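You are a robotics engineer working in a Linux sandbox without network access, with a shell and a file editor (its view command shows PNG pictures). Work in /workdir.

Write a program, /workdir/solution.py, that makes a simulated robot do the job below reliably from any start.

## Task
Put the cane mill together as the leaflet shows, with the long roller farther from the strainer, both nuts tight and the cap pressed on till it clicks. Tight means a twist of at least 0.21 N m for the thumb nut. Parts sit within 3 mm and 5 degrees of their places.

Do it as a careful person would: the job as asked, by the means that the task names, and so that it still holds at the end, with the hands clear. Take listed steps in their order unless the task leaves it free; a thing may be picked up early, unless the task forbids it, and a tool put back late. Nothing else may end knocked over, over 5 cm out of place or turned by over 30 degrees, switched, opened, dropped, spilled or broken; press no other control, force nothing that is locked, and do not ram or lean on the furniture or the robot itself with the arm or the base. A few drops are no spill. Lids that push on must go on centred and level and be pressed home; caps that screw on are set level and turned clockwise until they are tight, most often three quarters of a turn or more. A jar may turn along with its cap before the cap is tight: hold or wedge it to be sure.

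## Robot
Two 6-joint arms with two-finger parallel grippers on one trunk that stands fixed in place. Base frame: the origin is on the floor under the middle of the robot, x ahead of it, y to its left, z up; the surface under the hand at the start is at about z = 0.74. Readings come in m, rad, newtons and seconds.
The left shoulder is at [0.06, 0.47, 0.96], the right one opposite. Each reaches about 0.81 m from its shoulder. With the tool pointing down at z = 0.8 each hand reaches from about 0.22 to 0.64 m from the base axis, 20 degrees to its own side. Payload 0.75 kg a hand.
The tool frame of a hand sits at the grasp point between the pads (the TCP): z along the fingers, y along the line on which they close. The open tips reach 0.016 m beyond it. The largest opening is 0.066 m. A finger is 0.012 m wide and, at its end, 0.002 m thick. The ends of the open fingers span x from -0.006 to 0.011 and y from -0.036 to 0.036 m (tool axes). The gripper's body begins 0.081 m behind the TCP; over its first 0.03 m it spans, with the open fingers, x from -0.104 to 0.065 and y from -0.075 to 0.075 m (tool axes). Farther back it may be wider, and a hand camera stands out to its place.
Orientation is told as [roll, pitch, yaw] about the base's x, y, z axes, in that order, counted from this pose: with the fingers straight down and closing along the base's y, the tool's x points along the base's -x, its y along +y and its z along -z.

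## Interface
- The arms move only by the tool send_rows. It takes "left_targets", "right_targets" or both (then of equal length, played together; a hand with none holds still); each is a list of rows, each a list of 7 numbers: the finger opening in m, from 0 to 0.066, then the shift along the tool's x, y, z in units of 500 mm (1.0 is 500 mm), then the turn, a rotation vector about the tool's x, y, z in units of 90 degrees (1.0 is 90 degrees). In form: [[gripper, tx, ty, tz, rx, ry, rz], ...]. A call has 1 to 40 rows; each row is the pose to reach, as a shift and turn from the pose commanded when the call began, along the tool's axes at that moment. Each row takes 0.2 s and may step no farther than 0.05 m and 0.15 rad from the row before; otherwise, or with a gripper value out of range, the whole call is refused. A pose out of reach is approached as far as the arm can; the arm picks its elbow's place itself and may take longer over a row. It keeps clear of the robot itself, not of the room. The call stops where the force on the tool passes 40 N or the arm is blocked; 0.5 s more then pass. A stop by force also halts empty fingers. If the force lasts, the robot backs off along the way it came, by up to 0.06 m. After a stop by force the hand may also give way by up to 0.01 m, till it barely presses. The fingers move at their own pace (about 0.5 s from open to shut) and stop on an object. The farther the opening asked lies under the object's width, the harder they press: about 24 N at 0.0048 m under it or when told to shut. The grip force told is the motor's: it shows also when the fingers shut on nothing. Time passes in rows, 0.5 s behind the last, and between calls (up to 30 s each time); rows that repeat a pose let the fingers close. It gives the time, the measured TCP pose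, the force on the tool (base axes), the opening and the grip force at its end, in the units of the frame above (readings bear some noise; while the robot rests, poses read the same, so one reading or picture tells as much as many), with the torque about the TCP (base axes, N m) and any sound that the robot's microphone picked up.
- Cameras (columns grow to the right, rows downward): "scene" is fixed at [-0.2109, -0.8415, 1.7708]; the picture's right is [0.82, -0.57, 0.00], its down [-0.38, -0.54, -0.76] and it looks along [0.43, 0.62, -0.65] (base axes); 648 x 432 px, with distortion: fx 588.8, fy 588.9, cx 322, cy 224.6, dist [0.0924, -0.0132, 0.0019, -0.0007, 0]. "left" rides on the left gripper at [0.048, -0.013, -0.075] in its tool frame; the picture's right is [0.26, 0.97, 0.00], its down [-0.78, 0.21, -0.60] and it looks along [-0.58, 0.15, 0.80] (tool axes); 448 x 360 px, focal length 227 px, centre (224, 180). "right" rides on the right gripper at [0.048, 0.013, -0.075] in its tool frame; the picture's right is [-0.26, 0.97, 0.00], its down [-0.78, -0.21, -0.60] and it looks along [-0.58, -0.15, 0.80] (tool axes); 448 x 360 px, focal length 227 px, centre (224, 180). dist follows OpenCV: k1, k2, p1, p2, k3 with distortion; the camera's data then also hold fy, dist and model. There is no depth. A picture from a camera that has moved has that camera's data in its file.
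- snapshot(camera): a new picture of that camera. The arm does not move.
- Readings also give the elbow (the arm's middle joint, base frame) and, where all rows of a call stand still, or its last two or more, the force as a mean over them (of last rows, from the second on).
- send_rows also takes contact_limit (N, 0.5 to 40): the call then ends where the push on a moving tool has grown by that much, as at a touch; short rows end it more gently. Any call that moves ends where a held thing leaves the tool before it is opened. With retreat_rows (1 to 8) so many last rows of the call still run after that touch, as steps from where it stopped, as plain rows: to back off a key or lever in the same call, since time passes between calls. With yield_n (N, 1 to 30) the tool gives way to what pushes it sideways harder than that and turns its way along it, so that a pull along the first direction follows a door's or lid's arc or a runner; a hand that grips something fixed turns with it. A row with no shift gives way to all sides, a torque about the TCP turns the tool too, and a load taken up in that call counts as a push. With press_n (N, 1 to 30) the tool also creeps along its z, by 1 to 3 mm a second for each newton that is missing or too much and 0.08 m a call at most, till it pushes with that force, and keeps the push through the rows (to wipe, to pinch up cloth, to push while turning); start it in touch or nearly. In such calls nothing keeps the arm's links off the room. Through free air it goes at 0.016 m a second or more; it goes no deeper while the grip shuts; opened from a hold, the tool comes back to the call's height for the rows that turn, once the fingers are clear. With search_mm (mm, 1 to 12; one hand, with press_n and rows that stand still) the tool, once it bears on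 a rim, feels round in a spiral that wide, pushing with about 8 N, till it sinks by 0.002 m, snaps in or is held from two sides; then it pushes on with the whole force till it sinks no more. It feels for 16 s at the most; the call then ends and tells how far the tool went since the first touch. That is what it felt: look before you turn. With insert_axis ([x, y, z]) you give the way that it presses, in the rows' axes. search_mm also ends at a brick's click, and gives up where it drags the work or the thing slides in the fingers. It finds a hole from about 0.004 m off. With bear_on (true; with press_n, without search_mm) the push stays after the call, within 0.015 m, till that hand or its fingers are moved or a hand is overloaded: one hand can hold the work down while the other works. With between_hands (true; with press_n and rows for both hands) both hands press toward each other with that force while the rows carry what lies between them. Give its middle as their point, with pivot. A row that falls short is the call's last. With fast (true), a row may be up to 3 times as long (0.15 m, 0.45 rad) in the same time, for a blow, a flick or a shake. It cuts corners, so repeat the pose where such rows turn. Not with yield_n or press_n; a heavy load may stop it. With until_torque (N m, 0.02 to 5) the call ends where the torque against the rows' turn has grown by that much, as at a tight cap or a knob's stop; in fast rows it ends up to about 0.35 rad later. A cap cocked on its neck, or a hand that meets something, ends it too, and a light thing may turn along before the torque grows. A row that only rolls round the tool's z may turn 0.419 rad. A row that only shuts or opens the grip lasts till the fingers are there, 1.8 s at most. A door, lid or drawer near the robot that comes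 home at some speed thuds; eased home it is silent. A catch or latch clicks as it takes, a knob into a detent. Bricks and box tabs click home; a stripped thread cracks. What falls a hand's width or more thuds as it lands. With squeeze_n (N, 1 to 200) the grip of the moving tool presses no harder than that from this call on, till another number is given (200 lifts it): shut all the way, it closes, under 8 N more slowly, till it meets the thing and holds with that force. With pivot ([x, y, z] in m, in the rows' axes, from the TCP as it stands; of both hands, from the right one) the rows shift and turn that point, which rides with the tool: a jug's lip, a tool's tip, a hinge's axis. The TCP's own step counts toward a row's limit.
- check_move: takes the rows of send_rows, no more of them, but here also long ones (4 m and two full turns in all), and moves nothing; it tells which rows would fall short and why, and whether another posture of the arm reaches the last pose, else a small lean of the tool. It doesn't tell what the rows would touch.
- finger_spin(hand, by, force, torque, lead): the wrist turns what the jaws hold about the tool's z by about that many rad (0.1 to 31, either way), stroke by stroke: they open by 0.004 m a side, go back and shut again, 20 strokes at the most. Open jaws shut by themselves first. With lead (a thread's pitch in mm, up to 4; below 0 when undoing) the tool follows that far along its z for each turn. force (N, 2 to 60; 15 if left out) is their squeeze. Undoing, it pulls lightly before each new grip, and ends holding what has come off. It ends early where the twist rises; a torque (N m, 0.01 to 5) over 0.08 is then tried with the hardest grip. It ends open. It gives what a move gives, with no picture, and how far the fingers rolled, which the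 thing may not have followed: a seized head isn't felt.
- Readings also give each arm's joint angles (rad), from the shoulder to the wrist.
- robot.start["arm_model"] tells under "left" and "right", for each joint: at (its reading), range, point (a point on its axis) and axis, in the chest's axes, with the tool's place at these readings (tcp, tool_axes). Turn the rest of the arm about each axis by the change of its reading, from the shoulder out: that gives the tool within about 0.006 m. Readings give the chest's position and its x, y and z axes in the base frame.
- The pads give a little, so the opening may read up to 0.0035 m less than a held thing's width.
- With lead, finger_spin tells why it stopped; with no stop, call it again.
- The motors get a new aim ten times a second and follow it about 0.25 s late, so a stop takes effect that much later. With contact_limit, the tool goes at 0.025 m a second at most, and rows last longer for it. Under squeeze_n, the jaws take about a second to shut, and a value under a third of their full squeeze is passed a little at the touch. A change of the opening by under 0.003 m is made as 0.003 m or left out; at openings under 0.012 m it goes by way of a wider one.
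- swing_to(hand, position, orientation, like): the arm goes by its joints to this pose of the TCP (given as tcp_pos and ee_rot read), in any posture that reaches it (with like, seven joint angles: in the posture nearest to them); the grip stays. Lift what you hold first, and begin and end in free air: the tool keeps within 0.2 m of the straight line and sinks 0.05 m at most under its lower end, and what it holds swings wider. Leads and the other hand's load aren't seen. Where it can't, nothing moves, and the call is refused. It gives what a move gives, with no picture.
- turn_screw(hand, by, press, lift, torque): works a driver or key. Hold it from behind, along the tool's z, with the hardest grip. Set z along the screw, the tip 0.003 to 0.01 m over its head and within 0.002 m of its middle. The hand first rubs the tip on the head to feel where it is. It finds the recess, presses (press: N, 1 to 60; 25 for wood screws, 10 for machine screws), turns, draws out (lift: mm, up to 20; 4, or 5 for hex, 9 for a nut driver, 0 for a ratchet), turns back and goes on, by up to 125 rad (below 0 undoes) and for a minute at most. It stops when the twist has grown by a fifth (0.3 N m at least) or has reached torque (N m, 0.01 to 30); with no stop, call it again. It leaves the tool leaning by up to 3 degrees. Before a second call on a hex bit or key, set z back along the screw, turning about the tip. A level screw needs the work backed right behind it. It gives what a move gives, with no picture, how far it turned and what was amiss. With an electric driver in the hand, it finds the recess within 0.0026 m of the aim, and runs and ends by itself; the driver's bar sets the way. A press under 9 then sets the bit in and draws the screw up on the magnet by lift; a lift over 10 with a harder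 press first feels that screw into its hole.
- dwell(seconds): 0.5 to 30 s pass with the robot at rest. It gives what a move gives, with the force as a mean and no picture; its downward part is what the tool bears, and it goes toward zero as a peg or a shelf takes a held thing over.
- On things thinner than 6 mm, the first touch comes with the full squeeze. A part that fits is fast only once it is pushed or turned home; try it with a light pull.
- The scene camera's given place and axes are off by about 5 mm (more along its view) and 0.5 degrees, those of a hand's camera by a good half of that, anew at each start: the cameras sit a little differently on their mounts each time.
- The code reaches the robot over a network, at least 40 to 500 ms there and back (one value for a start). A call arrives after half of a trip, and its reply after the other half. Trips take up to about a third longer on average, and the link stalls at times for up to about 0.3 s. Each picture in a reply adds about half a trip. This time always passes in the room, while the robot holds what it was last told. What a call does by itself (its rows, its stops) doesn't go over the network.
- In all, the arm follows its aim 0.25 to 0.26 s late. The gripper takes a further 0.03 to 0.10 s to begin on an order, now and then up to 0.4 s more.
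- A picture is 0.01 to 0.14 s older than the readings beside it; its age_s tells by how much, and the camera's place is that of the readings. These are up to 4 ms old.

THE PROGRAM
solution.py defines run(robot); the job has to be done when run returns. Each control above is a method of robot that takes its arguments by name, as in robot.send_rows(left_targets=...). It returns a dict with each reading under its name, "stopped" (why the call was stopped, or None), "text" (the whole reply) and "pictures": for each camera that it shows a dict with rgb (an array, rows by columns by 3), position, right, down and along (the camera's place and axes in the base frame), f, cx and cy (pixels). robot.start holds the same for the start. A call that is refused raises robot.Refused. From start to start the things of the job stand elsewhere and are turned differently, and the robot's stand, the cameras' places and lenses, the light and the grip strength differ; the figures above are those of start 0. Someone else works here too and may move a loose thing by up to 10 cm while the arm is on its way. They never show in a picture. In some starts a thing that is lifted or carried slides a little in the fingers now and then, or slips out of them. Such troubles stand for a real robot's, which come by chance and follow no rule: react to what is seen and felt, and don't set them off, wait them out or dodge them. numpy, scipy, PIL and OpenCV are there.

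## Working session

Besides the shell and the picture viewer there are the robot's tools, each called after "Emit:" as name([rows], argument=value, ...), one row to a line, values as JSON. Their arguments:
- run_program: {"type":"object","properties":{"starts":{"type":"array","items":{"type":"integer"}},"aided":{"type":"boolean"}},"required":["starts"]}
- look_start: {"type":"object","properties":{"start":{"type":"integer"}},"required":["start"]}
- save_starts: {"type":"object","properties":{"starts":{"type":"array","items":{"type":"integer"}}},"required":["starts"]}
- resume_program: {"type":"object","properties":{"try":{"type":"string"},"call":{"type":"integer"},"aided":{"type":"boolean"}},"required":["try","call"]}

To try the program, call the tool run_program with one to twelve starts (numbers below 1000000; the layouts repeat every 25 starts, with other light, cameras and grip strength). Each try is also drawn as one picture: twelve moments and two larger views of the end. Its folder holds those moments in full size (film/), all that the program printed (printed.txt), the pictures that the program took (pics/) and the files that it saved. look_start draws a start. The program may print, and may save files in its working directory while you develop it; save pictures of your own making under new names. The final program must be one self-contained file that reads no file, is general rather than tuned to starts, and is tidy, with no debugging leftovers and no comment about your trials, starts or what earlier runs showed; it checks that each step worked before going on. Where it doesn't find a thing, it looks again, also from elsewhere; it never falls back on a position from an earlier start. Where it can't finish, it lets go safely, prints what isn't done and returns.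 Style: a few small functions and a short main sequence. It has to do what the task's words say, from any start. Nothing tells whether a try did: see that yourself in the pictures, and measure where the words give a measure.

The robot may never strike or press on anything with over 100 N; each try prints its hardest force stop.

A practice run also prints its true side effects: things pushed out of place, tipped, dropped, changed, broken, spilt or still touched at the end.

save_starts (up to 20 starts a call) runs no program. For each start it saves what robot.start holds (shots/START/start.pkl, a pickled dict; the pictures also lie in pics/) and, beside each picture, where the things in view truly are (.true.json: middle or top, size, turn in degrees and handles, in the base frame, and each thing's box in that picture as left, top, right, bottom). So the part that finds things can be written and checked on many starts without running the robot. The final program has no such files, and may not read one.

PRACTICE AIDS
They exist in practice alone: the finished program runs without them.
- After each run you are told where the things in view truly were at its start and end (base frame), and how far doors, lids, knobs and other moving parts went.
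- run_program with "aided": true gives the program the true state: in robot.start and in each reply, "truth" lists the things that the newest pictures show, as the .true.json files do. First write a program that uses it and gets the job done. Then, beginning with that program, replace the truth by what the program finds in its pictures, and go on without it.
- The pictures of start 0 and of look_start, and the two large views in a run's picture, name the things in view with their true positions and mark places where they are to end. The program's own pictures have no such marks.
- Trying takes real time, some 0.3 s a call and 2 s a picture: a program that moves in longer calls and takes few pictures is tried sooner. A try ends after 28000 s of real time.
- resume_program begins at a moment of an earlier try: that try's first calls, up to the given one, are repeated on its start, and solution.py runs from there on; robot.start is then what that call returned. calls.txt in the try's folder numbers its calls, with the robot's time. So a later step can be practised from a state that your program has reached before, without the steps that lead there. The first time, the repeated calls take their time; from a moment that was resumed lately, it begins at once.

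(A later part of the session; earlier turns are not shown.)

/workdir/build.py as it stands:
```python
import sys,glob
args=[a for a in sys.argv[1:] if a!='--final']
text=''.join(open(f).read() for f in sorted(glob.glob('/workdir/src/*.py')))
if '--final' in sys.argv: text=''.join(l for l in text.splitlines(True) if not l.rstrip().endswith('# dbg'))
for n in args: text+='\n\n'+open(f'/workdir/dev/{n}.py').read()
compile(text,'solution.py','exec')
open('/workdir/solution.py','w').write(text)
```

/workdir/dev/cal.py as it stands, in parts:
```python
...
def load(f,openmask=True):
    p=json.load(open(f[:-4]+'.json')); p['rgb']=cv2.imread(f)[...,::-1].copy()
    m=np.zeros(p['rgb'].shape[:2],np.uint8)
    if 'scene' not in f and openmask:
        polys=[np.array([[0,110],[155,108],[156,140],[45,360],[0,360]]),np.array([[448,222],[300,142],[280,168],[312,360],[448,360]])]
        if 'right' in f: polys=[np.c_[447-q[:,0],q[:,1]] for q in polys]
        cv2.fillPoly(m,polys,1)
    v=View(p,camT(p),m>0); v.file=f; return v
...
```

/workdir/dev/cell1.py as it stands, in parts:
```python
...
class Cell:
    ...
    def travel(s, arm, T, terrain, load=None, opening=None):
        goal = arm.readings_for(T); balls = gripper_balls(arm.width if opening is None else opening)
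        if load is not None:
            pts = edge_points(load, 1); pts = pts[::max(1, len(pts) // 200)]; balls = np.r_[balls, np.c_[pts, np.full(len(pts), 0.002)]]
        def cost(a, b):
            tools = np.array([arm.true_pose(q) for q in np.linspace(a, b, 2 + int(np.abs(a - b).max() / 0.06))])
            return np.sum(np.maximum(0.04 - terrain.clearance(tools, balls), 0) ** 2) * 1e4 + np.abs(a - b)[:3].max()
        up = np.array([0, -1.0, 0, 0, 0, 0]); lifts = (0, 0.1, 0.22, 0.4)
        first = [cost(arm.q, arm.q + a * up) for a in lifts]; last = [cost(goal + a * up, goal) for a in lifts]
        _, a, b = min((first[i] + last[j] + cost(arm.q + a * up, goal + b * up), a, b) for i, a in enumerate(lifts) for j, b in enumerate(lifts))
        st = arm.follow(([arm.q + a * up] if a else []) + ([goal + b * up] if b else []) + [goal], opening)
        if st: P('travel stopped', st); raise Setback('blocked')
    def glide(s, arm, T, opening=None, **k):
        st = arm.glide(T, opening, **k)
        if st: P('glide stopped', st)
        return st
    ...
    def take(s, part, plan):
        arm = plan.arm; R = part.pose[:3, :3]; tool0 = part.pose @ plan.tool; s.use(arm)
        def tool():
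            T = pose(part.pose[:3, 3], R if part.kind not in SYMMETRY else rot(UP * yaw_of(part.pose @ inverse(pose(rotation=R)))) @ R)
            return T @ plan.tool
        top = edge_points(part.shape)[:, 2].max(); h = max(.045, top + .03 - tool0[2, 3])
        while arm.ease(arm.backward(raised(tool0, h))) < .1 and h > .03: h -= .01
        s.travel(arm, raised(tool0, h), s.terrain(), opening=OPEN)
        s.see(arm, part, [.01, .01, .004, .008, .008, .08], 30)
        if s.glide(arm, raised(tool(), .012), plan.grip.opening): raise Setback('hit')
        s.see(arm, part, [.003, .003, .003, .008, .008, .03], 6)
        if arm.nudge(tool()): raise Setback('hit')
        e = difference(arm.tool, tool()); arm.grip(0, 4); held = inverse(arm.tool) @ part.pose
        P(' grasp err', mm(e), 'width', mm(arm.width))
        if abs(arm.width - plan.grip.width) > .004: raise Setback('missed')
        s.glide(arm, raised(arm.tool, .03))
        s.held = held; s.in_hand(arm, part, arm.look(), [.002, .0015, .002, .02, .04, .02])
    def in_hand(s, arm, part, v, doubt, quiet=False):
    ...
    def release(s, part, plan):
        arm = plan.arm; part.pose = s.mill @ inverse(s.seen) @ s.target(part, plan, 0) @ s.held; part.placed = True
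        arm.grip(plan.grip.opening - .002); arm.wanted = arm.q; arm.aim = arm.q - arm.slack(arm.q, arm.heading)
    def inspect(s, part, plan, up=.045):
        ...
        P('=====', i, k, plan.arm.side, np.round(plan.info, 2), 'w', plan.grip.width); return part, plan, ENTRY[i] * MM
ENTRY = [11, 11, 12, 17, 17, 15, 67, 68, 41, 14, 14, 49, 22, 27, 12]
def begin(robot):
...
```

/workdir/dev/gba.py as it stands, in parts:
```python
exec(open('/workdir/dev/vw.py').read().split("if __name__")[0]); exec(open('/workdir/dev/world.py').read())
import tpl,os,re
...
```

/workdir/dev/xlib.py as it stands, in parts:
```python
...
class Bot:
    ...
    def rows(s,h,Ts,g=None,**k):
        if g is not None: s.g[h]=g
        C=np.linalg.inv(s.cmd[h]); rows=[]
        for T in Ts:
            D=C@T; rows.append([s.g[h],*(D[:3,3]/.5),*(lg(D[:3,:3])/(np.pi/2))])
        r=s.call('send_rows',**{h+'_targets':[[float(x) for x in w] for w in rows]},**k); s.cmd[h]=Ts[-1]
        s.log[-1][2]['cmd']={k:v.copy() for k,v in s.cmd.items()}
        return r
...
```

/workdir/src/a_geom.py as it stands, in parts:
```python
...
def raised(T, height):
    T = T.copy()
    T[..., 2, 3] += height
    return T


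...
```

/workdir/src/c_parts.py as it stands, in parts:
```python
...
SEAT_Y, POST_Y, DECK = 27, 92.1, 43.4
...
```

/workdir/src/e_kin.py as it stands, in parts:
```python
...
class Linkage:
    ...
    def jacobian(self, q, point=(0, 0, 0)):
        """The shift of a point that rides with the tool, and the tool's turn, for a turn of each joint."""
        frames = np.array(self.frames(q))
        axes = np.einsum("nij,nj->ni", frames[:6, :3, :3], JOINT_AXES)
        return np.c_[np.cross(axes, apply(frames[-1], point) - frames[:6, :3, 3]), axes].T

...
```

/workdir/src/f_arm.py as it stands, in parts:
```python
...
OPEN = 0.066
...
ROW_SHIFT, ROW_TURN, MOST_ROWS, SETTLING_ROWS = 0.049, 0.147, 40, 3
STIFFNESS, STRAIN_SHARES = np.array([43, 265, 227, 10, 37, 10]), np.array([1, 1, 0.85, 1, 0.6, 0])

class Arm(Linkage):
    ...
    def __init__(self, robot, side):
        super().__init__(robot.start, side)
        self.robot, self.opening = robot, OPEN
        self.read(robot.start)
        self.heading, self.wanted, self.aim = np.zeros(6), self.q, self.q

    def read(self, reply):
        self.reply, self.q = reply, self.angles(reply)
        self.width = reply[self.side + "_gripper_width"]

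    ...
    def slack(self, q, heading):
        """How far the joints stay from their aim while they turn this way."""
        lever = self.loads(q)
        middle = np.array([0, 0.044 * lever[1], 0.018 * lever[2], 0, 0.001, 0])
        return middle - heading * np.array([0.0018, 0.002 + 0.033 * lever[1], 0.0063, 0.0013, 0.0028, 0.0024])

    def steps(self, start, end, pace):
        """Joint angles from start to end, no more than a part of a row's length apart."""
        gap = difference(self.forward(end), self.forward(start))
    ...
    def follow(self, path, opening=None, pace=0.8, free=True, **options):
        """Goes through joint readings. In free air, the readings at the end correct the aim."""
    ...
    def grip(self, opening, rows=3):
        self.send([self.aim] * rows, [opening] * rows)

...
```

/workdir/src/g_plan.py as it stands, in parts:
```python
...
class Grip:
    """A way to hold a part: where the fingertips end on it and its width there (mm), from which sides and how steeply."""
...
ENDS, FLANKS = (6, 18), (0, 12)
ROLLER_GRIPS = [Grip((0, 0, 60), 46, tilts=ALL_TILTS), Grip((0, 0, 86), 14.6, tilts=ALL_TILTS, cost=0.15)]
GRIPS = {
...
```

Emit:
run_program(starts=[0,1,2,3,4,6,7,8], aided=true)

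```text
start 0: the program ran to its end; ended at 42 s after 15 calls; force stops 0; side effects: none; picture: runs/021_start0/film.png
truly, at the start (base frame, m): bronze bush middle [0.279, 0.368, 0.75], turned 166.0 degrees; bronze bush middle [0.26, 0.181, 0.75], turned 149.0 degrees; bronze bush middle [0.309, 0.099, 0.75], turned -133.0 degrees; bronze bush middle [0.314, -0.17, 0.75], turned 37.0 degrees; juice strainer middle [0.602, 0.102, 0.76], turned 83.0 degrees; feed guide middle [0.264, -0.047, 0.78], turned -53.0 degrees; long roller middle [0.364, 0.448, 0.818], turned 58.0 degrees; mill gear middle [0.473, -0.22, 0.751], turned 153.0 degrees; short roller middle [0.476, 0.466, 0.804], turned -76.0 degrees; mill gear middle [0.312, -0.312, 0.751], turned -151.0 degrees; mill bridge middle [0.447, 0.295, 0.745], turned -90.0 degrees; mill crank middle [0.483, -0.418, 0.769], turned -38.0 degrees; thumb nut middle [0.35, 0.249, 0.748], turned -100.0 degrees; thumb nut middle [0.598, -0.006, 0.748], turned -81.0 degrees; shaft cap middle [0.482, -0.304, 0.748], turned 124.0 degrees; cane mill base middle [0.452, 0.0, 0.82], turned -90.0 degrees
truly, at the end (base frame, m): bronze bush middle [0.279, 0.368, 0.75], turned 166.0 degrees; bronze bush middle [0.26, 0.181, 0.75], turned 149.0 degrees; bronze bush middle [0.309, 0.099, 0.75], turned -133.0 degrees; bronze bush middle [0.314, -0.17, 0.75], turned 37.0 degrees; juice strainer middle [0.602, 0.102, 0.76], turned 83.0 degrees; feed guide middle [0.264, -0.047, 0.78], turned -53.0 degrees; long roller middle [0.364, 0.448, 0.818], turned 58.0 degrees; mill gear middle [0.473, -0.22, 0.751], turned 153.0 degrees; short roller middle [0.476, 0.466, 0.804], turned -76.0 degrees; mill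 gear middle [0.312, -0.312, 0.751], turned -151.0 degrees; mill bridge middle [0.447, 0.295, 0.745], turned -90.0 degrees; mill crank middle [0.483, -0.418, 0.769], turned -38.0 degrees; thumb nut middle [0.35, 0.249, 0.748], turned -100.0 degrees; thumb nut middle [0.598, -0.006, 0.748], turned -81.0 degrees
calls 15 real s 29 cpu 0

start 1: the program ran to its end; ended at 38 s after 15 calls; force stops 0; side effects: none; picture: runs/021_start1/film.png
truly, at the start (base frame, m): bronze bush middle [0.405, -0.154, 0.75], turned -21.0 degrees; bronze bush middle [0.348, 0.16, 0.75], turned -15.0 degrees; bronze bush middle [0.349, -0.108, 0.75], turned -161.0 degrees; bronze bush middle [0.349, -0.165, 0.75], turned -8.0 degrees; juice strainer middle [0.337, -0.023, 0.76], turned -158.0 degrees; feed guide middle [0.355, 0.055, 0.78], turned 176.0 degrees; long roller middle [0.412, 0.306, 0.818], turned -33.0 degrees; mill gear middle [0.662, -0.142, 0.751], turned 153.0 degrees; short roller middle [0.634, 0.138, 0.804], turned -169.0 degrees; mill gear middle [0.659, -0.27, 0.751], turned 125.0 degrees; mill bridge middle [0.421, 0.437, 0.745], turned 162.0 degrees; mill crank middle [0.331, -0.307, 0.769], turned -68.0 degrees; thumb nut middle [0.408, 0.224, 0.748], turned 14.0 degrees; thumb nut middle [0.581, -0.351, 0.748], turned -102.0 degrees; shaft cap middle [0.525, -0.296, 0.748], turned 61.0 degrees; cane mill base middle [0.502, 0.0, 0.82], turned -90.0 degrees
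truly, at the end (base frame, m): bronze bush middle [0.405, -0.154, 0.75], turned -21.0 degrees; bronze bush middle [0.348, 0.16, 0.75], turned -15.0 degrees; bronze bush middle [0.349, -0.108, 0.75], turned -161.0 degrees; bronze bush middle [0.349, -0.165, 0.75], turned -8.0 degrees; juice strainer middle [0.337, -0.023, 0.76], turned -158.0 degrees; feed guide middle [0.355, 0.055, 0.78], turned 176.0 degrees; long roller middle [0.412, 0.306, 0.818], turned -33.0 degrees; mill gear middle [0.662, -0.142, 0.751], turned 153.0 degrees; short roller middle [0.634, 0.138, 0.804], turned -169.0 degrees; mill gear middle [0.659, -0.27, 0.751], turned 125.0 degrees; mill bridge middle [0.421, 0.437, 0.745], turned 162.0 degrees; mill crank middle [0.331, -0.307, 0.769], turned -68.0 degrees; thumb nut middle [0.408, 0.224, 0.748], turned 14.0 degrees; thumb nut middle [0.581, -0.351, 0.748], turned -102.0 degrees; shaft cap middle [0.525, -0.296, 0.748], turned 61.0 degrees; roller holder middle [0.58, 0.275, 0.752], turned -90.0 degrees
calls 15 real s 26 cpu 0

start 2: the program ran to its end; ended at 40 s after 15 calls; force stops 0; side effects: none; picture: runs/021_start2/film.png
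truly, at the start (base frame, m): bronze bush middle [0.348, -0.088, 0.75], turned -27.0 degrees; bronze bush middle [0.443, 0.436, 0.75], turned -141.0 degrees; bronze bush middle [0.342, -0.367, 0.75], turned -78.0 degrees; bronze bush middle [0.289, -0.174, 0.75], turned 141.0 degrees; juice strainer middle [0.464, -0.304, 0.76], turned 133.0 degrees; feed guide middle [0.379, 0.049, 0.78], turned -107.0 degrees; long roller middle [0.48, 0.278, 0.818], turned -22.0 degrees; mill gear middle [0.665, -0.224, 0.751], turned -86.0 degrees; short roller middle [0.637, -0.048, 0.804], turned 104.0 degrees; mill gear middle [0.582, -0.244, 0.751], turned -179.0 degrees; mill bridge middle [0.434, 0.277, 0.745], turned 94.0 degrees; mill crank middle [0.533, -0.46, 0.769], turned -22.0 degrees; thumb nut middle [0.354, 0.155, 0.748], turned 42.0 degrees; thumb nut middle [0.35, -0.248, 0.748], turned 105.0 degrees; shaft cap middle [0.532, -0.175, 0.748], turned 171.0 degrees; cane mill base middle [0.502, 0.0, 0.82], turned -90.0 degrees
truly, at the end (base frame, m): bronze bush middle [0.348, -0.088, 0.75], turned -27.0 degrees; bronze bush middle [0.443, 0.436, 0.75], turned -141.0 degrees; bronze bush middle [0.342, -0.367, 0.75], turned -78.0 degrees; juice strainer middle [0.464, -0.304, 0.76], turned 133.0 degrees; feed guide middle [0.379, 0.049, 0.78], turned -107.0 degrees; long roller middle [0.48, 0.278, 0.818], turned -22.0 degrees; mill gear middle [0.665, -0.224, 0.751], turned -86.0 degrees; short roller middle [0.637, -0.048, 0.804], turned 104.0 degrees; mill gear middle [0.582, -0.244, 0.751], turned -179.0 degrees; mill bridge middle [0.434, 0.277, 0.745], turned 94.0 degrees; mill crank middle [0.533, -0.46, 0.769], turned -22.0 degrees; thumb nut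 middle [0.354, 0.155, 0.748], turned 42.0 degrees; roller holder middle [0.58, 0.275, 0.752], turned -90.0 degrees
calls 15 real s 26 cpu 0

start 3: the program ran to its end; ended at 38 s after 15 calls; force stops 0; side effects: none; picture: runs/021_start3/film.png
truly, at the start (base frame, m): bronze bush middle [0.309, -0.106, 0.75], turned -4.0 degrees; bronze bush middle [0.313, 0.203, 0.75], turned 179.0 degrees; bronze bush middle [0.454, -0.206, 0.75], turned 18.0 degrees; bronze bush middle [0.366, -0.332, 0.75], turned 105.0 degrees; juice strainer middle [0.632, -0.038, 0.76], turned -81.0 degrees; feed guide middle [0.334, 0.021, 0.78], turned 117.0 degrees; long roller middle [0.688, 0.222, 0.818], turned -78.0 degrees; mill gear middle [0.636, -0.383, 0.751], turned 107.0 degrees; short roller middle [0.405, 0.386, 0.804], turned 83.0 degrees; mill gear middle [0.331, -0.202, 0.751], turned 69.0 degrees; mill bridge middle [0.393, 0.193, 0.745], turned -95.0 degrees; mill crank middle [0.53, -0.297, 0.769], turned 90.0 degrees; thumb nut middle [0.3, 0.346, 0.748], turned -176.0 degrees; thumb nut middle [0.314, -0.297, 0.748], turned -171.0 degrees; shaft cap middle [0.584, -0.481, 0.748], turned -50.0 degrees; cane mill base middle [0.502, -0.05, 0.82], turned -90.0 degrees
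truly, at the end (base frame, m): bronze bush middle [0.309, -0.106, 0.75], turned -4.0 degrees; bronze bush middle [0.313, 0.203, 0.75], turned 179.0 degrees; bronze bush middle [0.454, -0.206, 0.75], turned 18.0 degrees; bronze bush middle [0.366, -0.332, 0.75], turned 105.0 degrees; juice strainer middle [0.632, -0.038, 0.76], turned -81.0 degrees; feed guide middle [0.334, 0.021, 0.78], turned 117.0 degrees; long roller middle [0.688, 0.222, 0.818], turned -78.0 degrees; mill gear middle [0.636, -0.383, 0.751], turned 107.0 degrees; short roller middle [0.405, 0.386, 0.804], turned 83.0 degrees; mill gear middle [0.331, -0.202, 0.751], turned 69.0 degrees; mill bridge middle [0.393, 0.193, 0.745], turned -95.0 degrees; mill crank middle [0.53, -0.297, 0.769], turned 90.0 degrees; thumb nut middle [0.3, 0.346, 0.748], turned -176.0 degrees; thumb nut middle [0.314, -0.297, 0.748], turned -171.0 degrees; shaft cap middle [0.584, -0.481, 0.748], turned -50.0 degrees; leaflet middle [0.803, -0.252, 0.873], turned -90.0 degrees
calls 15 real s 25 cpu 0

start 4: the program ran to its end; ended at 41 s after 15 calls; force stops 0; side effects: none; picture: runs/021_start4/film.png
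truly, at the start (base frame, m): bronze bush middle [0.317, 0.341, 0.75], turned 76.0 degrees; bronze bush middle [0.253, 0.279, 0.75], turned -90.0 degrees; bronze bush middle [0.562, -0.16, 0.75], turned -128.0 degrees; bronze bush middle [0.42, -0.213, 0.75], turned -6.0 degrees; juice strainer middle [0.307, -0.262, 0.76], turned 177.0 degrees; feed guide middle [0.304, 0.128, 0.78], turned -166.0 degrees; long roller middle [0.324, 0.274, 0.818], turned 180.0 degrees; mill gear middle [0.628, -0.01, 0.751], turned 165.0 degrees; short roller middle [0.362, 0.43, 0.804], turned -6.0 degrees; mill gear middle [0.523, -0.439, 0.751], turned -78.0 degrees; mill bridge middle [0.394, 0.258, 0.745], turned -93.0 degrees; mill crank middle [0.499, -0.284, 0.769], turned 84.0 degrees; thumb nut middle [0.263, 0.023, 0.748], turned 54.0 degrees; thumb nut middle [0.655, -0.246, 0.748], turned 3.0 degrees; shaft cap middle [0.4, -0.264, 0.748], turned 20.0 degrees; cane mill base middle [0.452, 0.0, 0.82], turned -90.0 degrees
truly, at the end (base frame, m): bronze bush middle [0.317, 0.341, 0.75], turned 76.0 degrees; bronze bush middle [0.253, 0.279, 0.75], turned -90.0 degrees; juice strainer middle [0.307, -0.262, 0.76], turned 177.0 degrees; feed guide middle [0.304, 0.128, 0.78], turned -166.0 degrees; long roller middle [0.324, 0.274, 0.818], turned 180.0 degrees; mill gear middle [0.628, -0.01, 0.751], turned 165.0 degrees; short roller middle [0.362, 0.43, 0.804], turned -6.0 degrees; mill gear middle [0.523, -0.439, 0.751], turned -78.0 degrees; mill bridge middle [0.394, 0.258, 0.745], turned -93.0 degrees; mill crank middle [0.499, -0.284, 0.769], turned 84.0 degrees; thumb nut middle [0.263, 0.023, 0.748], turned 54.0 degrees; shaft cap middle [0.4, -0.264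, 0.748], turned 20.0 degrees
calls 15 real s 26 cpu 0

start 6: the program ran to its end; ended at 40 s after 15 calls; force stops 0; side effects: none; picture: runs/021_start6/film.png
truly, at the start (base frame, m): bronze bush middle [0.288, 0.362, 0.75], turned -58.0 degrees; bronze bush middle [0.305, 0.135, 0.75], turned -12.0 degrees; bronze bush middle [0.315, -0.167, 0.75], turned -12.0 degrees; bronze bush middle [0.363, -0.34, 0.75], turned -178.0 degrees; juice strainer middle [0.375, -0.161, 0.76], turned 98.0 degrees; feed guide middle [0.286, 0.017, 0.78], turned -120.0 degrees; long roller middle [0.307, 0.265, 0.818], turned 86.0 degrees; mill gear middle [0.491, -0.328, 0.751], turned -159.0 degrees; short roller middle [0.379, 0.266, 0.804], turned -88.0 degrees; mill gear middle [0.53, -0.193, 0.751], turned 51.0 degrees; mill bridge middle [0.447, 0.247, 0.745], turned -93.0 degrees; mill crank middle [0.617, -0.01, 0.769], turned -106.0 degrees; thumb nut middle [0.646, 0.227, 0.748], turned -1.0 degrees; thumb nut middle [0.386, -0.277, 0.748], turned -133.0 degrees; shaft cap middle [0.263, -0.149, 0.748], turned 111.0 degrees; cane mill base middle [0.452, 0.0, 0.82], turned -90.0 degrees
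truly, at the end (base frame, m): bronze bush middle [0.288, 0.362, 0.75], turned -58.0 degrees; bronze bush middle [0.305, 0.135, 0.75], turned -12.0 degrees; bronze bush middle [0.315, -0.167, 0.75], turned -12.0 degrees; bronze bush middle [0.363, -0.34, 0.75], turned -178.0 degrees; juice strainer middle [0.375, -0.161, 0.76], turned 98.0 degrees; feed guide middle [0.286, 0.017, 0.78], turned -120.0 degrees; long roller middle [0.307, 0.265, 0.818], turned 86.0 degrees; mill gear middle [0.491, -0.328, 0.751], turned -159.0 degrees; short roller middle [0.379, 0.266, 0.804], turned -88.0 degrees; mill gear middle [0.53, -0.193, 0.751], turned 51.0 degrees; mill bridge middle [0.447, 0.247, 0.745], turned -93.0 degrees; mill crank middle [0.617, -0.01, 0.769], turned -106.0 degrees; thumb nut middle [0.646, 0.227, 0.748], turned -1.0 degrees; thumb nut middle [0.386, -0.277, 0.748], turned -133.0 degrees; shaft cap middle [0.263, -0.149, 0.748], turned 111.0 degrees
calls 15 real s 25 cpu 0

start 7: the program ran to its end; ended at 39 s after 15 calls; force stops 0; side effects: none; picture: runs/021_start7/film.png
truly, at the start (base frame, m): bronze bush middle [0.301, 0.194, 0.75], turned 173.0 degrees; bronze bush middle [0.307, 0.342, 0.75], turned 157.0 degrees; bronze bush middle [0.277, -0.068, 0.75], turned 99.0 degrees; bronze bush middle [0.277, -0.371, 0.75], turned -152.0 degrees; juice strainer middle [0.293, -0.233, 0.76], turned 74.0 degrees; feed guide middle [0.288, -0.163, 0.78], turned -4.0 degrees; long roller middle [0.698, 0.253, 0.818], turned 2.0 degrees; mill gear middle [0.447, -0.253, 0.751], turned 80.0 degrees; short roller middle [0.426, 0.169, 0.804], turned -165.0 degrees; mill gear middle [0.621, -0.384, 0.751], turned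 88.0 degrees; mill bridge middle [0.498, 0.42, 0.745], turned 35.0 degrees; mill crank middle [0.339, -0.433, 0.769], turned 179.0 degrees; thumb nut middle [0.358, 0.237, 0.748], turned -139.0 degrees; thumb nut middle [0.614, -0.133, 0.748], turned 156.0 degrees; shaft cap middle [0.497, -0.348, 0.748], turned -99.0 degrees; cane mill base middle [0.452, -0.05, 0.82], turned -90.0 degrees
truly, at the end (base frame, m): bronze bush middle [0.301, 0.194, 0.75], turned 173.0 degrees; bronze bush middle [0.307, 0.342, 0.75], turned 157.0 degrees; bronze bush middle [0.277, -0.068, 0.75], turned 99.0 degrees; bronze bush middle [0.277, -0.371, 0.75], turned -152.0 degrees; juice strainer middle [0.293, -0.233, 0.76], turned 74.0 degrees; feed guide middle [0.288, -0.163, 0.78], turned -4.0 degrees; long roller middle [0.698, 0.253, 0.818], turned 2.0 degrees; mill gear middle [0.447, -0.253, 0.751], turned 80.0 degrees; short roller middle [0.426, 0.169, 0.804], turned -165.0 degrees; mill gear middle [0.621, -0.384, 0.751], turned 88.0 degrees; mill bridge middle [0.498, 0.42, 0.745], turned 35.0 degrees; mill crank middle [0.339, -0.433, 0.769], turned 179.0 degrees; thumb nut middle [0.358, 0.237, 0.748], turned -139.0 degrees; thumb nut middle [0.614, -0.133, 0.748], turned 156.0 degrees; shaft cap middle [0.497, -0.348, 0.748], turned -99.0 degrees
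calls 15 real s 27 cpu 0

start 8: the program ran to its end; ended at 42 s after 15 calls; force stops 0; side effects: none; picture: runs/021_start8/film.png
truly, at the start (base frame, m): bronze bush middle [0.539, 0.136, 0.75], turned 56.0 degrees; bronze bush middle [0.652, 0.265, 0.75], turned -165.0 degrees; bronze bush middle [0.369, -0.074, 0.75], turned -7.0 degrees; bronze bush middle [0.367, -0.138, 0.75], turned 176.0 degrees; juice strainer middle [0.209, 0.054, 0.76], turned 114.0 degrees; feed guide middle [0.306, 0.502, 0.78], turned -28.0 degrees; long roller middle [0.562, 0.213, 0.818], turned 30.0 degrees; mill gear middle [0.371, -0.263, 0.751], turned 121.0 degrees; short roller middle [0.283, 0.399, 0.804], turned 162.0 degrees; mill gear middle [0.494, -0.295, 0.751], turned -170.0 degrees; mill bridge middle [0.514, 0.546, 0.745], turned 178.0 degrees; mill crank middle [0.251, -0.226, 0.769], turned 79.0 degrees; thumb nut middle [0.396, 0.277, 0.748], turned 77.0 degrees; thumb nut middle [0.477, -0.196, 0.748], turned -71.0 degrees; shaft cap middle [0.433, -0.074, 0.748], turned -168.0 degrees; cane mill base middle [0.402, 0.1, 0.82], turned -90.0 degrees
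truly, at the end (base frame, m): bronze bush middle [0.539, 0.136, 0.75], turned 56.0 degrees; bronze bush middle [0.652, 0.265, 0.75], turned -165.0 degrees; bronze bush middle [0.369, -0.074, 0.75], turned -7.0 degrees; bronze bush middle [0.367, -0.138, 0.75], turned 176.0 degrees; juice strainer middle [0.209, 0.054, 0.76], turned 114.0 degrees; feed guide middle [0.306, 0.502, 0.78], turned -28.0 degrees; long roller middle [0.562, 0.213, 0.818], turned 30.0 degrees; mill gear middle [0.371, -0.263, 0.751], turned 121.0 degrees; short roller middle [0.283, 0.399, 0.804], turned 162.0 degrees; mill gear middle [0.494, -0.295, 0.751], turned -170.0 degrees; mill bridge middle [0.514, 0.546, 0.745], turned 178.0 degrees; mill crank middle [0.251, -0.226, 0.769], turned 79.0 degrees; thumb nut middle [0.396, 0.277, 0.748], turned 77.0 degrees; thumb nut middle [0.477, -0.196, 0.748], turned -71.0 degrees; shaft cap middle [0.433, -0.074, 0.748], turned -168.0 degrees
calls 15 real s 28 cpu 0
```

```bash
cd /workdir && cat > dev/an5.py <<'EOF'
import pickle,numpy as np
np.set_printoptions(precision=0,suppress=True,linewidth=200)
for s in (0,1,2,3,4,6,7,8):
    o=pickle.load(open(f'runs/021_start{s}/fr.pkl','rb'))
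    for a in (0,1):
        row=[]
        for k in range(0,len(o),4):
            e=np.array([o[k+j][2][a][0]-o[k+j][2][a][1] for j in range(4)])*1e3
            row.append(((e[1]+e[3]-e[0]-e[2])/4))
        row=np.array(row)
        print(s,a,'sh',row[:,1],'el',row[:,2],'others',np.round(row[:,[0,3,4,5]].mean(0),1).tolist())
for k in range(0,12,4):
    x=o[k+1][2][0][3]; print(np.round(x,3).tolist(), np.round(x@[.815,.814,.353],3), np.round(o[k+1][2][0][2],3).tolist(), (o[k+1][2][0][0]-o[k+1][2][0][1]+o[k][2][0][0]-o[k][2][0][1])*500)
EOF
python dev/an5.py
```

```text
0 0 sh [12. 18. 22.] el [7. 4. 8.] others [2.3, 3.6, 6.2, 0.8]
0 1 sh [15. 21. 27.] el [8. 7. 4.] others [-1.7, 5.7, 4.3, 1.9]
1 0 sh [13. 17. 25.] el [9. 8. 4.] others [4.8, 0.2, 5.1, 2.5]
1 1 sh [13. 18. 21.] el [ 9.  6. 12.] others [-0.1, 5.5, 2.6, -1.3]
2 0 sh [14. 17. 32.] el [  4.   4. -13.] others [4.4, -0.6, 6.8, 2.9]
2 1 sh [12. 20. 18.] el [11.  5. 19.] others [-1.4, 5.4, 2.0, -0.9]
3 0 sh [13. 18. 22.] el [10.  3.  4.] others [3.5, 4.7, 5.1, -2.0]
3 1 sh [13. 17. 27.] el [7. 6. 0.] others [0.9, 0.3, 6.2, 6.2]
4 0 sh [13. 16. 24.] el [7. 8. 5.] others [3.3, 0.7, 4.7, 3.4]
4 1 sh [13. 18. 26.] el [8. 5. 3.] others [-0.6, 5.9, 4.2, -1.7]
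6 0 sh [13. 18. 28.] el [ 9.  7. -6.] others [2.7, 6.6, 6.2, -3.4]
6 1 sh [13. 15. 24.] el [ 8.  6. -0.] others [0.2, 2.1, 6.1, 4.5]
7 0 sh [11. 15. 22.] el [4. 5. 1.] others [3.1, 0.6, 5.0, 0.8]
7 1 sh [14. 20. 24.] el [8. 7. 5.] others [-0.6, 8.6, 3.9, -3.1]
8 0 sh [12. 15. 26.] el [ 7.  6. -3.] others [4.9, 0.8, 3.5, 0.8]
8 1 sh [15. 20. 23.] el [9. 6. 8.] others [-1.3, 2.6, 2.3, 2.7]
[-0.023, 0.266, 0.363] 0.326 [0.0, 0.317, 0.34, 0.013, 0.05, 0.0] [ 22.  -1.   7. -25.   4.  17.]
[0.096, 0.389, 0.556] 0.591 [0.0, 0.476, 0.38, 0.01, 0.084, -0.0] [ 15.  12.   4. -28.   4.  18.]
[0.268, 0.565, 0.762] 0.947 [0.0, 0.668, 0.398, 0.002, 0.098, -0.0] [ 0. 27. -8. -9. 10. -7.]
```

```bash
cd /workdir
python - <<'EOF'
import re
s=open('dev/world.py').read()
s=s[:s.index('STEPS=')]+"""STEPS=[('bush',0,SEAT_Y,47),('bush',0,-SEAT_Y,47),('strainer',-46.2,-71.9,31.7),('long roller',0,SEAT_Y,50.3),('short roller',0,-SEAT_Y,50.3),('guide',-51,0,43.6),('bridge',0,0,136),
 ('bush',0,SEAT_Y,135.9),('bush',0,-SEAT_Y,135.9),('nut',0,POST_Y,146.6),('nut',0,-POST_Y,146.6),('gear',0,SEAT_Y,157),('gear',0,-SEAT_Y,157),('crank',0,SEAT_Y,178),('cap',0,SEAT_Y,195)]
"""
open('dev/world.py','w').write(s)
s=open('dev/cell1.py').read()
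s=s.replace("ENTRY = [11, 11, 12, 17, 17, 15, 67, 68, 41, 14, 14, 49, 22, 27, 12]","ENTRY = [11, 11, 12, 16, 16, 15, 70, 70, 42, 14, 14, 49, 21, 28, 11]")
s=s.replace("""        up = np.array([0, -1.0, 0, 0, 0, 0]); lifts = (0, 0.1, 0.22, 0.4)
        first = [cost(arm.q, arm.q + a * up) for a in lifts]; last = [cost(goal + a * up, goal) for a in lifts]
        _, a, b = min((first[i] + last[j] + cost(arm.q + a * up, goal + b * up), a, b) for i, a in enumerate(lifts) for j, b in enumerate(lifts))
        st = arm.follow(([arm.q + a * up] if a else []) + ([goal + b * up] if b else []) + [goal], opening)
""","""        up = np.array([0, -1.0, 0, 0, 0, 0]); lifts = (0, 0.1, 0.22, 0.4)
        first = [cost(arm.q, arm.q + a * up) for a in lifts]; last = [cost(goal + a * up, goal) for a in lifts]
        _, a, b = min((first[i] + last[j] + cost(arm.q + a * up, goal + b * up), a, b) for i, a in enumerate(lifts) for j, b in enumerate(lifts))
        if arm.burden: a = max(a, arm.q[1] - goal[1] + b)
        st = arm.follow(([arm.q + a * up] if a else []) + ([goal + b * up] if b else []) + [goal], opening, .4 if arm.burden else .8)
""")
s=s.replace("        s.glide(arm, raised(arm.tool, .03))\n        s.held","        arm.burden = 6.0 * ('roller' in part.kind); s.glide(arm, raised(arm.tool, .03))\n        s.held")
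s=s.replace("        arm.grip(plan.grip.opening - .002); arm.wanted","        arm.grip(plan.grip.opening - .002); arm.burden = 0; arm.wanted")
open('dev/cell1.py','w').write(s)
s=open('src/g_plan.py').read()
s=s.replace("Grip((0, 0, 60), 46,","Grip((0, 0, 55), 47.5,").replace("Grip((0, 0, 86), 14.6,","Grip((0, 0, 86), 15.6,")
open('src/g_plan.py','w').write(s)
s=open('src/f_arm.py').read()
s=s.replace("self.robot, self.opening = robot, OPEN","self.robot, self.opening, self.burden = robot, OPEN, 0.0")
s=s.replace("""        middle = np.array([0, 0.044 * lever[1], 0.018 * lever[2], 0, 0.001, 0])
        return middle - heading * np.array([0.0018, 0.002 + 0.033 * lever[1], 0.0063, 0.0013, 0.0028, 0.0024])
""","""        middle = np.array([0, 0.044 * lever[1], 0.018 * lever[2], 0, 0.001, 0])
        play = np.array([0.0018, 0.002 + 0.033 * lever[1], 0.0063, 0.0013, 0.0028, 0.0024])
        sag = -self.jacobian(q)[2] * self.burden / STIFFNESS
        return middle + sag - heading * (play + np.abs(sag) * [0, 0.49, 0.2, 0.1, 0.1, 0])
""")
s=s.replace("np.array([43, 265, 227, 10, 37, 10])","np.array([43, 265, 227, 40, 37, 10])")
open('src/f_arm.py','w').write(s)
EOF
python build.py rec world cell1 x7
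```

```text
(no output)
```

Emit:
run_program(starts=[0,6], aided=true)

```text
start 0: the program ran to its end; ended at 297 s after 140 calls; force stops 0; side effects: cm drive is still touched; picture: runs/022_start0/film.png
truly, at the start (base frame, m): bronze bush middle [0.279, 0.368, 0.75], turned 166.0 degrees; bronze bush middle [0.26, 0.181, 0.75], turned 149.0 degrees; bronze bush middle [0.309, 0.099, 0.75], turned -133.0 degrees; bronze bush middle [0.314, -0.17, 0.75], turned 37.0 degrees; juice strainer middle [0.602, 0.102, 0.76], turned 83.0 degrees; feed guide middle [0.264, -0.047, 0.78], turned -53.0 degrees; long roller middle [0.364, 0.448, 0.818], turned 58.0 degrees; mill gear middle [0.473, -0.22, 0.751], turned 153.0 degrees; short roller middle [0.476, 0.466, 0.804], turned -76.0 degrees; mill gear middle [0.312, -0.312, 0.751], turned -151.0 degrees; mill bridge middle [0.447, 0.295, 0.745], turned -90.0 degrees; mill crank middle [0.483, -0.418, 0.769], turned -38.0 degrees; thumb nut middle [0.35, 0.249, 0.748], turned -100.0 degrees; thumb nut middle [0.598, -0.006, 0.748], turned -81.0 degrees; shaft cap middle [0.482, -0.304, 0.748], turned 124.0 degrees; cane mill base middle [0.452, 0.0, 0.82], turned -90.0 degrees
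truly, at the end (base frame, m): bronze bush middle [0.469, 0.027, 0.796], turned 91.0 degrees; bronze bush middle [0.47, -0.027, 0.797], turned 16.0 degrees; bronze bush middle [0.309, 0.099, 0.75], turned -133.0 degrees; bronze bush middle [0.314, -0.17, 0.75], turned 37.0 degrees; feed guide middle [0.264, -0.047, 0.78], turned -53.0 degrees; long roller middle [0.472, 0.026, 0.885], turned 1.0 degrees; mill gear middle [0.473, -0.22, 0.751], turned 153.0 degrees; short roller middle [0.476, 0.466, 0.804], turned -76.0 degrees; mill gear middle [0.312, -0.312, 0.751], turned -151.0 degrees; mill bridge middle [0.447, 0.295, 0.745], turned -90.0 degrees; mill crank middle [0.483, -0.418, 0.769], turned -38.0 degrees; thumb nut middle [0.35, 0.249, 0.748], turned -100.0 degrees; thumb nut middle [0.598, -0.006, 0.748], turned -81.0 degrees; shaft cap middle [0.482, -0.304, 0.748], turned 124.0 degrees; cane mill base middle [0.452, 0.0, 0.82], turned -90.0 degrees; roller holder middle [0.53, 0.275, 0.752], turned -90.0 degrees
calls 140 real s 247 cpu 8

start 6: the program ran to its end; ended at 148 s after 69 calls; force stops 0; side effects: none; picture: runs/022_start6/film.png
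truly, at the start (base frame, m): bronze bush middle [0.288, 0.362, 0.75], turned -58.0 degrees; bronze bush middle [0.305, 0.135, 0.75], turned -12.0 degrees; bronze bush middle [0.315, -0.167, 0.75], turned -12.0 degrees; bronze bush middle [0.363, -0.34, 0.75], turned -178.0 degrees; juice strainer middle [0.375, -0.161, 0.76], turned 98.0 degrees; feed guide middle [0.286, 0.017, 0.78], turned -120.0 degrees; long roller middle [0.307, 0.265, 0.818], turned 86.0 degrees; mill gear middle [0.491, -0.328, 0.751], turned -159.0 degrees; short roller middle [0.379, 0.266, 0.804], turned -88.0 degrees; mill gear middle [0.53, -0.193, 0.751], turned 51.0 degrees; mill bridge middle [0.447, 0.247, 0.745], turned -93.0 degrees; mill crank middle [0.617, -0.01, 0.769], turned -106.0 degrees; thumb nut middle [0.646, 0.227, 0.748], turned -1.0 degrees; thumb nut middle [0.386, -0.277, 0.748], turned -133.0 degrees; shaft cap middle [0.263, -0.149, 0.748], turned 111.0 degrees; cane mill base middle [0.452, 0.0, 0.82], turned -90.0 degrees
truly, at the end (base frame, m): bronze bush middle [0.47, 0.027, 0.798], turned 44.0 degrees; bronze bush middle [0.483, -0.051, 0.797], turned 35.0 degrees; bronze bush middle [0.363, -0.34, 0.75], turned -178.0 degrees; juice strainer middle [0.375, -0.161, 0.76], turned 98.0 degrees; feed guide middle [0.286, 0.017, 0.78], turned -120.0 degrees; long roller middle [0.307, 0.265, 0.818], turned 86.0 degrees; mill gear middle [0.491, -0.328, 0.751], turned -159.0 degrees; short roller middle [0.379, 0.266, 0.804], turned -88.0 degrees; mill gear middle [0.53, -0.193, 0.751], turned 51.0 degrees; mill bridge middle [0.447, 0.247, 0.745], turned -93.0 degrees; mill crank middle [0.617, -0.01, 0.769], turned -106.0 degrees; thumb nut middle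 [0.646, 0.227, 0.748], turned -1.0 degrees; thumb nut middle [0.386, -0.277, 0.748], turned -133.0 degrees; cane mill base middle [0.452, 0.0, 0.82], turned -90.0 degrees; roller holder middle [0.53, 0.275, 0.752], turned -90.0 degrees; leaflet middle [0.791, -0.148, 0.873], turned -97.0 degrees
an.arm; k = part.kind
                                     ~~~~~~~^^^^^^^^^^^^^^^^^^^
  File "solution.py", line 1029, in hover
    s.travel(arm, s.target(part, plan, h), s.terrain(part), SHAPES[part.kind].at(s.held))
    ~~~~~~~~^^^^^^^^^^^^^^^^^^^^^^^^^^^^^^^^^^^^^^^^^^^^^^^^^^^^^^^^^^^^^^^^^^^^^^^^^^^^^
  File "solution.py", line 944, in travel
    if st: P('travel stopped', st); raise Setback('blocked')
                                    ^^^^^^^^^^^^^^^^^^^^^^^^
<run_path>.Setback: blocked

calls 69 real s 116 cpu 6
```

```bash
cd /workdir && cut -c1-330 runs/022_start0/dbg.txt | grep -v "^.* see\|grasp err" | tail -32; echo; cut -c1-250 runs/022_start6/dbg.txt | grep -v "^  " | tail -22
```

```text
82 #ck hover
83  lower [(6, [0.7, 0.2, 7.8])]
84  mill [0.3 0.4 0.5] f 0.53 ERR [ 0.5  0.7  7.9  1.1 -0.9  7. ] end
84   TRUTH [0.47, -0.027, 0.805] 15.0 1 [0.795, 0.815]
89  touch [1.5 0.  7.8]
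90   lean 13 [-0.93, 2.95, 22.35] 
91  leant [-2.5 -0.8 -0.3]
91   TRUTH [0.47, -0.027, 0.797] 16.0 0 [0.787, 0.806]
93  placed [-0.1  0.3 -0.   8.2 14.  -4.5] f 0.64 0.60
93   TRUTH [0.47, -0.027, 0.797] 16.0 0 [0.787, 0.806]
93 #ck step
93 ===== 2 strainer left [ 0.9  1.  35. ] w 0.012
101  hand [-0.6 -0.7 -0.1 -4.3  0.9  3. ] f 0.64 219 w 11.5
104  hand [ 1.4 -0.3 -0.8  4.7 39.9 -3.7] f 0.66 229 w 11.8
104  mill [ 0.9  0.1 -0.6] f 0.67 ERR [-2.1  3.3 24.1 51.5 26.7 -0.6] 
110  servo [[1.1, 0.1, 19.8], [-0.1, 0.2, 17.9], [-0.7, -0.2, 15.8], [-0.2, -0.2, 14.9]]
110 #ck hover
112  lower [(7, [0.5, 0.4, 7.2]), (2, [0.7, 0.5, 3.1])]
113  mill [0.4 1.2 0.1] f 0.51 ERR [ -0.1   0.3   2.1 -13.4 -13.9   1.6] end
113   TRUTH [0.424, -0.072, 0.794] 25.0 1 [0.773, 0.814]
116  placed [-0.1  0.2  1.1  3.3  8.8 -9.5] f 0.71 0.56
116   TRUTH [0.424, -0.072, 0.792] 25.0 0 [0.772, 0.812]
116 #ck step
116 ===== 3 long roller left [ 1.  1. 35.] w 0.0475
124  hand [ 0.8  0.5 -1.  -9.7 -0.2 -5.7] f 0.71 361 w 47.5
128  mill [ 1.9 -0.4 -0.7] f 0.66 ERR [-1.7  2.5 28.8  5.5 14.4 -0.6] 
136  servo [[0.9, -0.5, 23.6], [-1.1, -0.2, 19.3], [-0.3, 0.7, 17.8], [0.1, 0.7, 15.4], [-1.7, 2.9, 15.8], [-1.2, 1.7, 16.9]]
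136 #ck hover
139  lower [(12, [3.1, -1.6, 19.6]), ('wig', [2.2, -3.3, 17.5]), ('wig', [1.8, -2.0, 17.4])]
140  mill [ 1.4 -0.4 -0.5] f 0.70 ERR [ 3.  -2.  17.2 -9.8 -8.8  1.1] end
140   TRUTH [0.472, 0.026, 0.885] 1.0 1 [0.807, 0.964]
140 #ck stuck

43  mill [-0.2  0.5  0.8] f 0.67 ERR [ 2.4  0.3 23.4 -1.7 15.9  2.6] 
48  servo [[0.1, 0.3, 17.6], [0.5, -0.5, 15.8], [-0.2, 0.6, 13.0]]
48 #ck hover
50  lower [(6, [0.1, -0.3, 8.6]), ('wig', [-1.0, 0.2, 5.0])]
51  mill [-0.2  0.7  1.4] f 0.70 ERR [-0.7  0.4  5.4  4.8 -8.1  4.8] end
51   TRUTH [0.47, 0.027, 0.802] 45.0 1 [0.792, 0.812]
56  touch [-1.4 -1.1  4.7]
57   lean 13 [1.2, -7.91, 15.4] 
58  leant [-3.  -0.3 -0. ]
58   TRUTH [0.469, 0.027, 0.798] 44.0 6 [0.787, 0.81]
60  placed [ -1.1  -0.1   2.1  19.7 -50.9   3.6] f 0.74 0.70
60   TRUTH [0.47, 0.027, 0.798] 44.0 5 [0.787, 0.809]
60 #ck step
60 ===== 1 bush left [ 1.   0.7 28. ] w 0.0315
62  see [ 1.1  2.5  0.6 -1.2 -0.1 -1.6] f 0.78 178
64  see [-0.4 -0.2 -0.3  0.6 -0.5  2.5] f 0.87 179
66  grasp err [ 1.1 -0.5 -0.5  0.3  1.8 -0.6] width 30.1
68  hand [  1.3   2.6  -0.6 -14.2   0.7   7.8] f 0.84 142 w 30.1
69 travel stopped stopped in row 22 (left hand): the held thing left the tool; the commanded pose is now the measured one
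69 Traceback (most recent call last):
<run_path>.Setback: blocked
```

```bash
cd /workdir && cat > dev/slips.py <<'EOF'
import pickle,glob
for f in sorted(glob.glob('runs/*/log.pkl')):
    try: L=pickle.load(open(f,'rb'))
    except Exception as e: continue
    grabs=0; held=False
    for i,(n,k,r) in enumerate(L):
        if n=='send_rows':
            side='left' if 'left_targets' in k else 'right'; rows=k[side+'_targets']
            h=rows[-1][0]==0
            if h and not held: grabs+=1; t0=r['time_s']
            held=h
            if r.get('stopped') and 'left the tool' in r['stopped']: print('   ',f,i,r['stopped'][:60],'grab',grabs,'after',round(r['time_s']-t0,1),r[side+'_tcp_pos'],len(rows))
    print(f,grabs,end='; ')
EOF
python dev/slips.py; ls runs/022_start6/pics | tail -3
```

```text
runs/004_start0/log.pkl 0; runs/005_start0/log.pkl 0; runs/006_start0/log.pkl 2; runs/006_start1/log.pkl 0; runs/006_start8/log.pkl 0; runs/007_start0/log.pkl 3;     runs/008_start0/log.pkl 64 stopped in row 8 (left hand): the held thing left the tool;  grab 2 after 5.1 [0.3222, 0.1022, 0.8621] 29
runs/008_start0/log.pkl 2; runs/009_start0/log.pkl 6; runs/010_start0/log.pkl 0; runs/010_start1/log.pkl 0; runs/011_start0/log.pkl 4; runs/012_start0/log.pkl 1; runs/013_start0/log.pkl 1; runs/014_start0/log.pkl 2; runs/014_start1/log.pkl 2; runs/014_start2/log.pkl 2; runs/015_start1/log.pkl 15; runs/016_start0/log.pkl 1; runs/016_start1/log.pkl 1; runs/017_start0/log.pkl 4; runs/017_start1/log.pkl 5;     runs/018_start1/log.pkl 10 stopped in row 7 (left hand): the held thing left the tool;  grab 1 after 16.4 [0.5389, 0.2309, 0.9118] 23
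runs/018_start1/log.pkl 1; runs/019_start0/log.pkl 1;     runs/020_start0/log.pkl 48 stopped in row 8 (left hand): the held thing left the tool;  grab 1 after 154.8 [0.5369, 0.6475, 0.7946] 9
runs/020_start0/log.pkl 1; runs/021_start0/log.pkl 0; runs/021_start1/log.pkl 0; runs/021_start2/log.pkl 0; runs/021_start3/log.pkl 0; runs/021_start4/log.pkl 0; runs/021_start6/log.pkl 0; runs/021_start7/log.pkl 0; runs/021_start8/log.pkl 0; runs/022_start0/log.pkl 4;     runs/022_start6/log.pkl 69 stopped in row 22 (left hand): the held thing left the tool; grab 2 after 8.0 [0.4684, -0.0335, 0.8815] 25
runs/022_start6/log.pkl 2; 081_left.png
086_left.json
086_left.png
```

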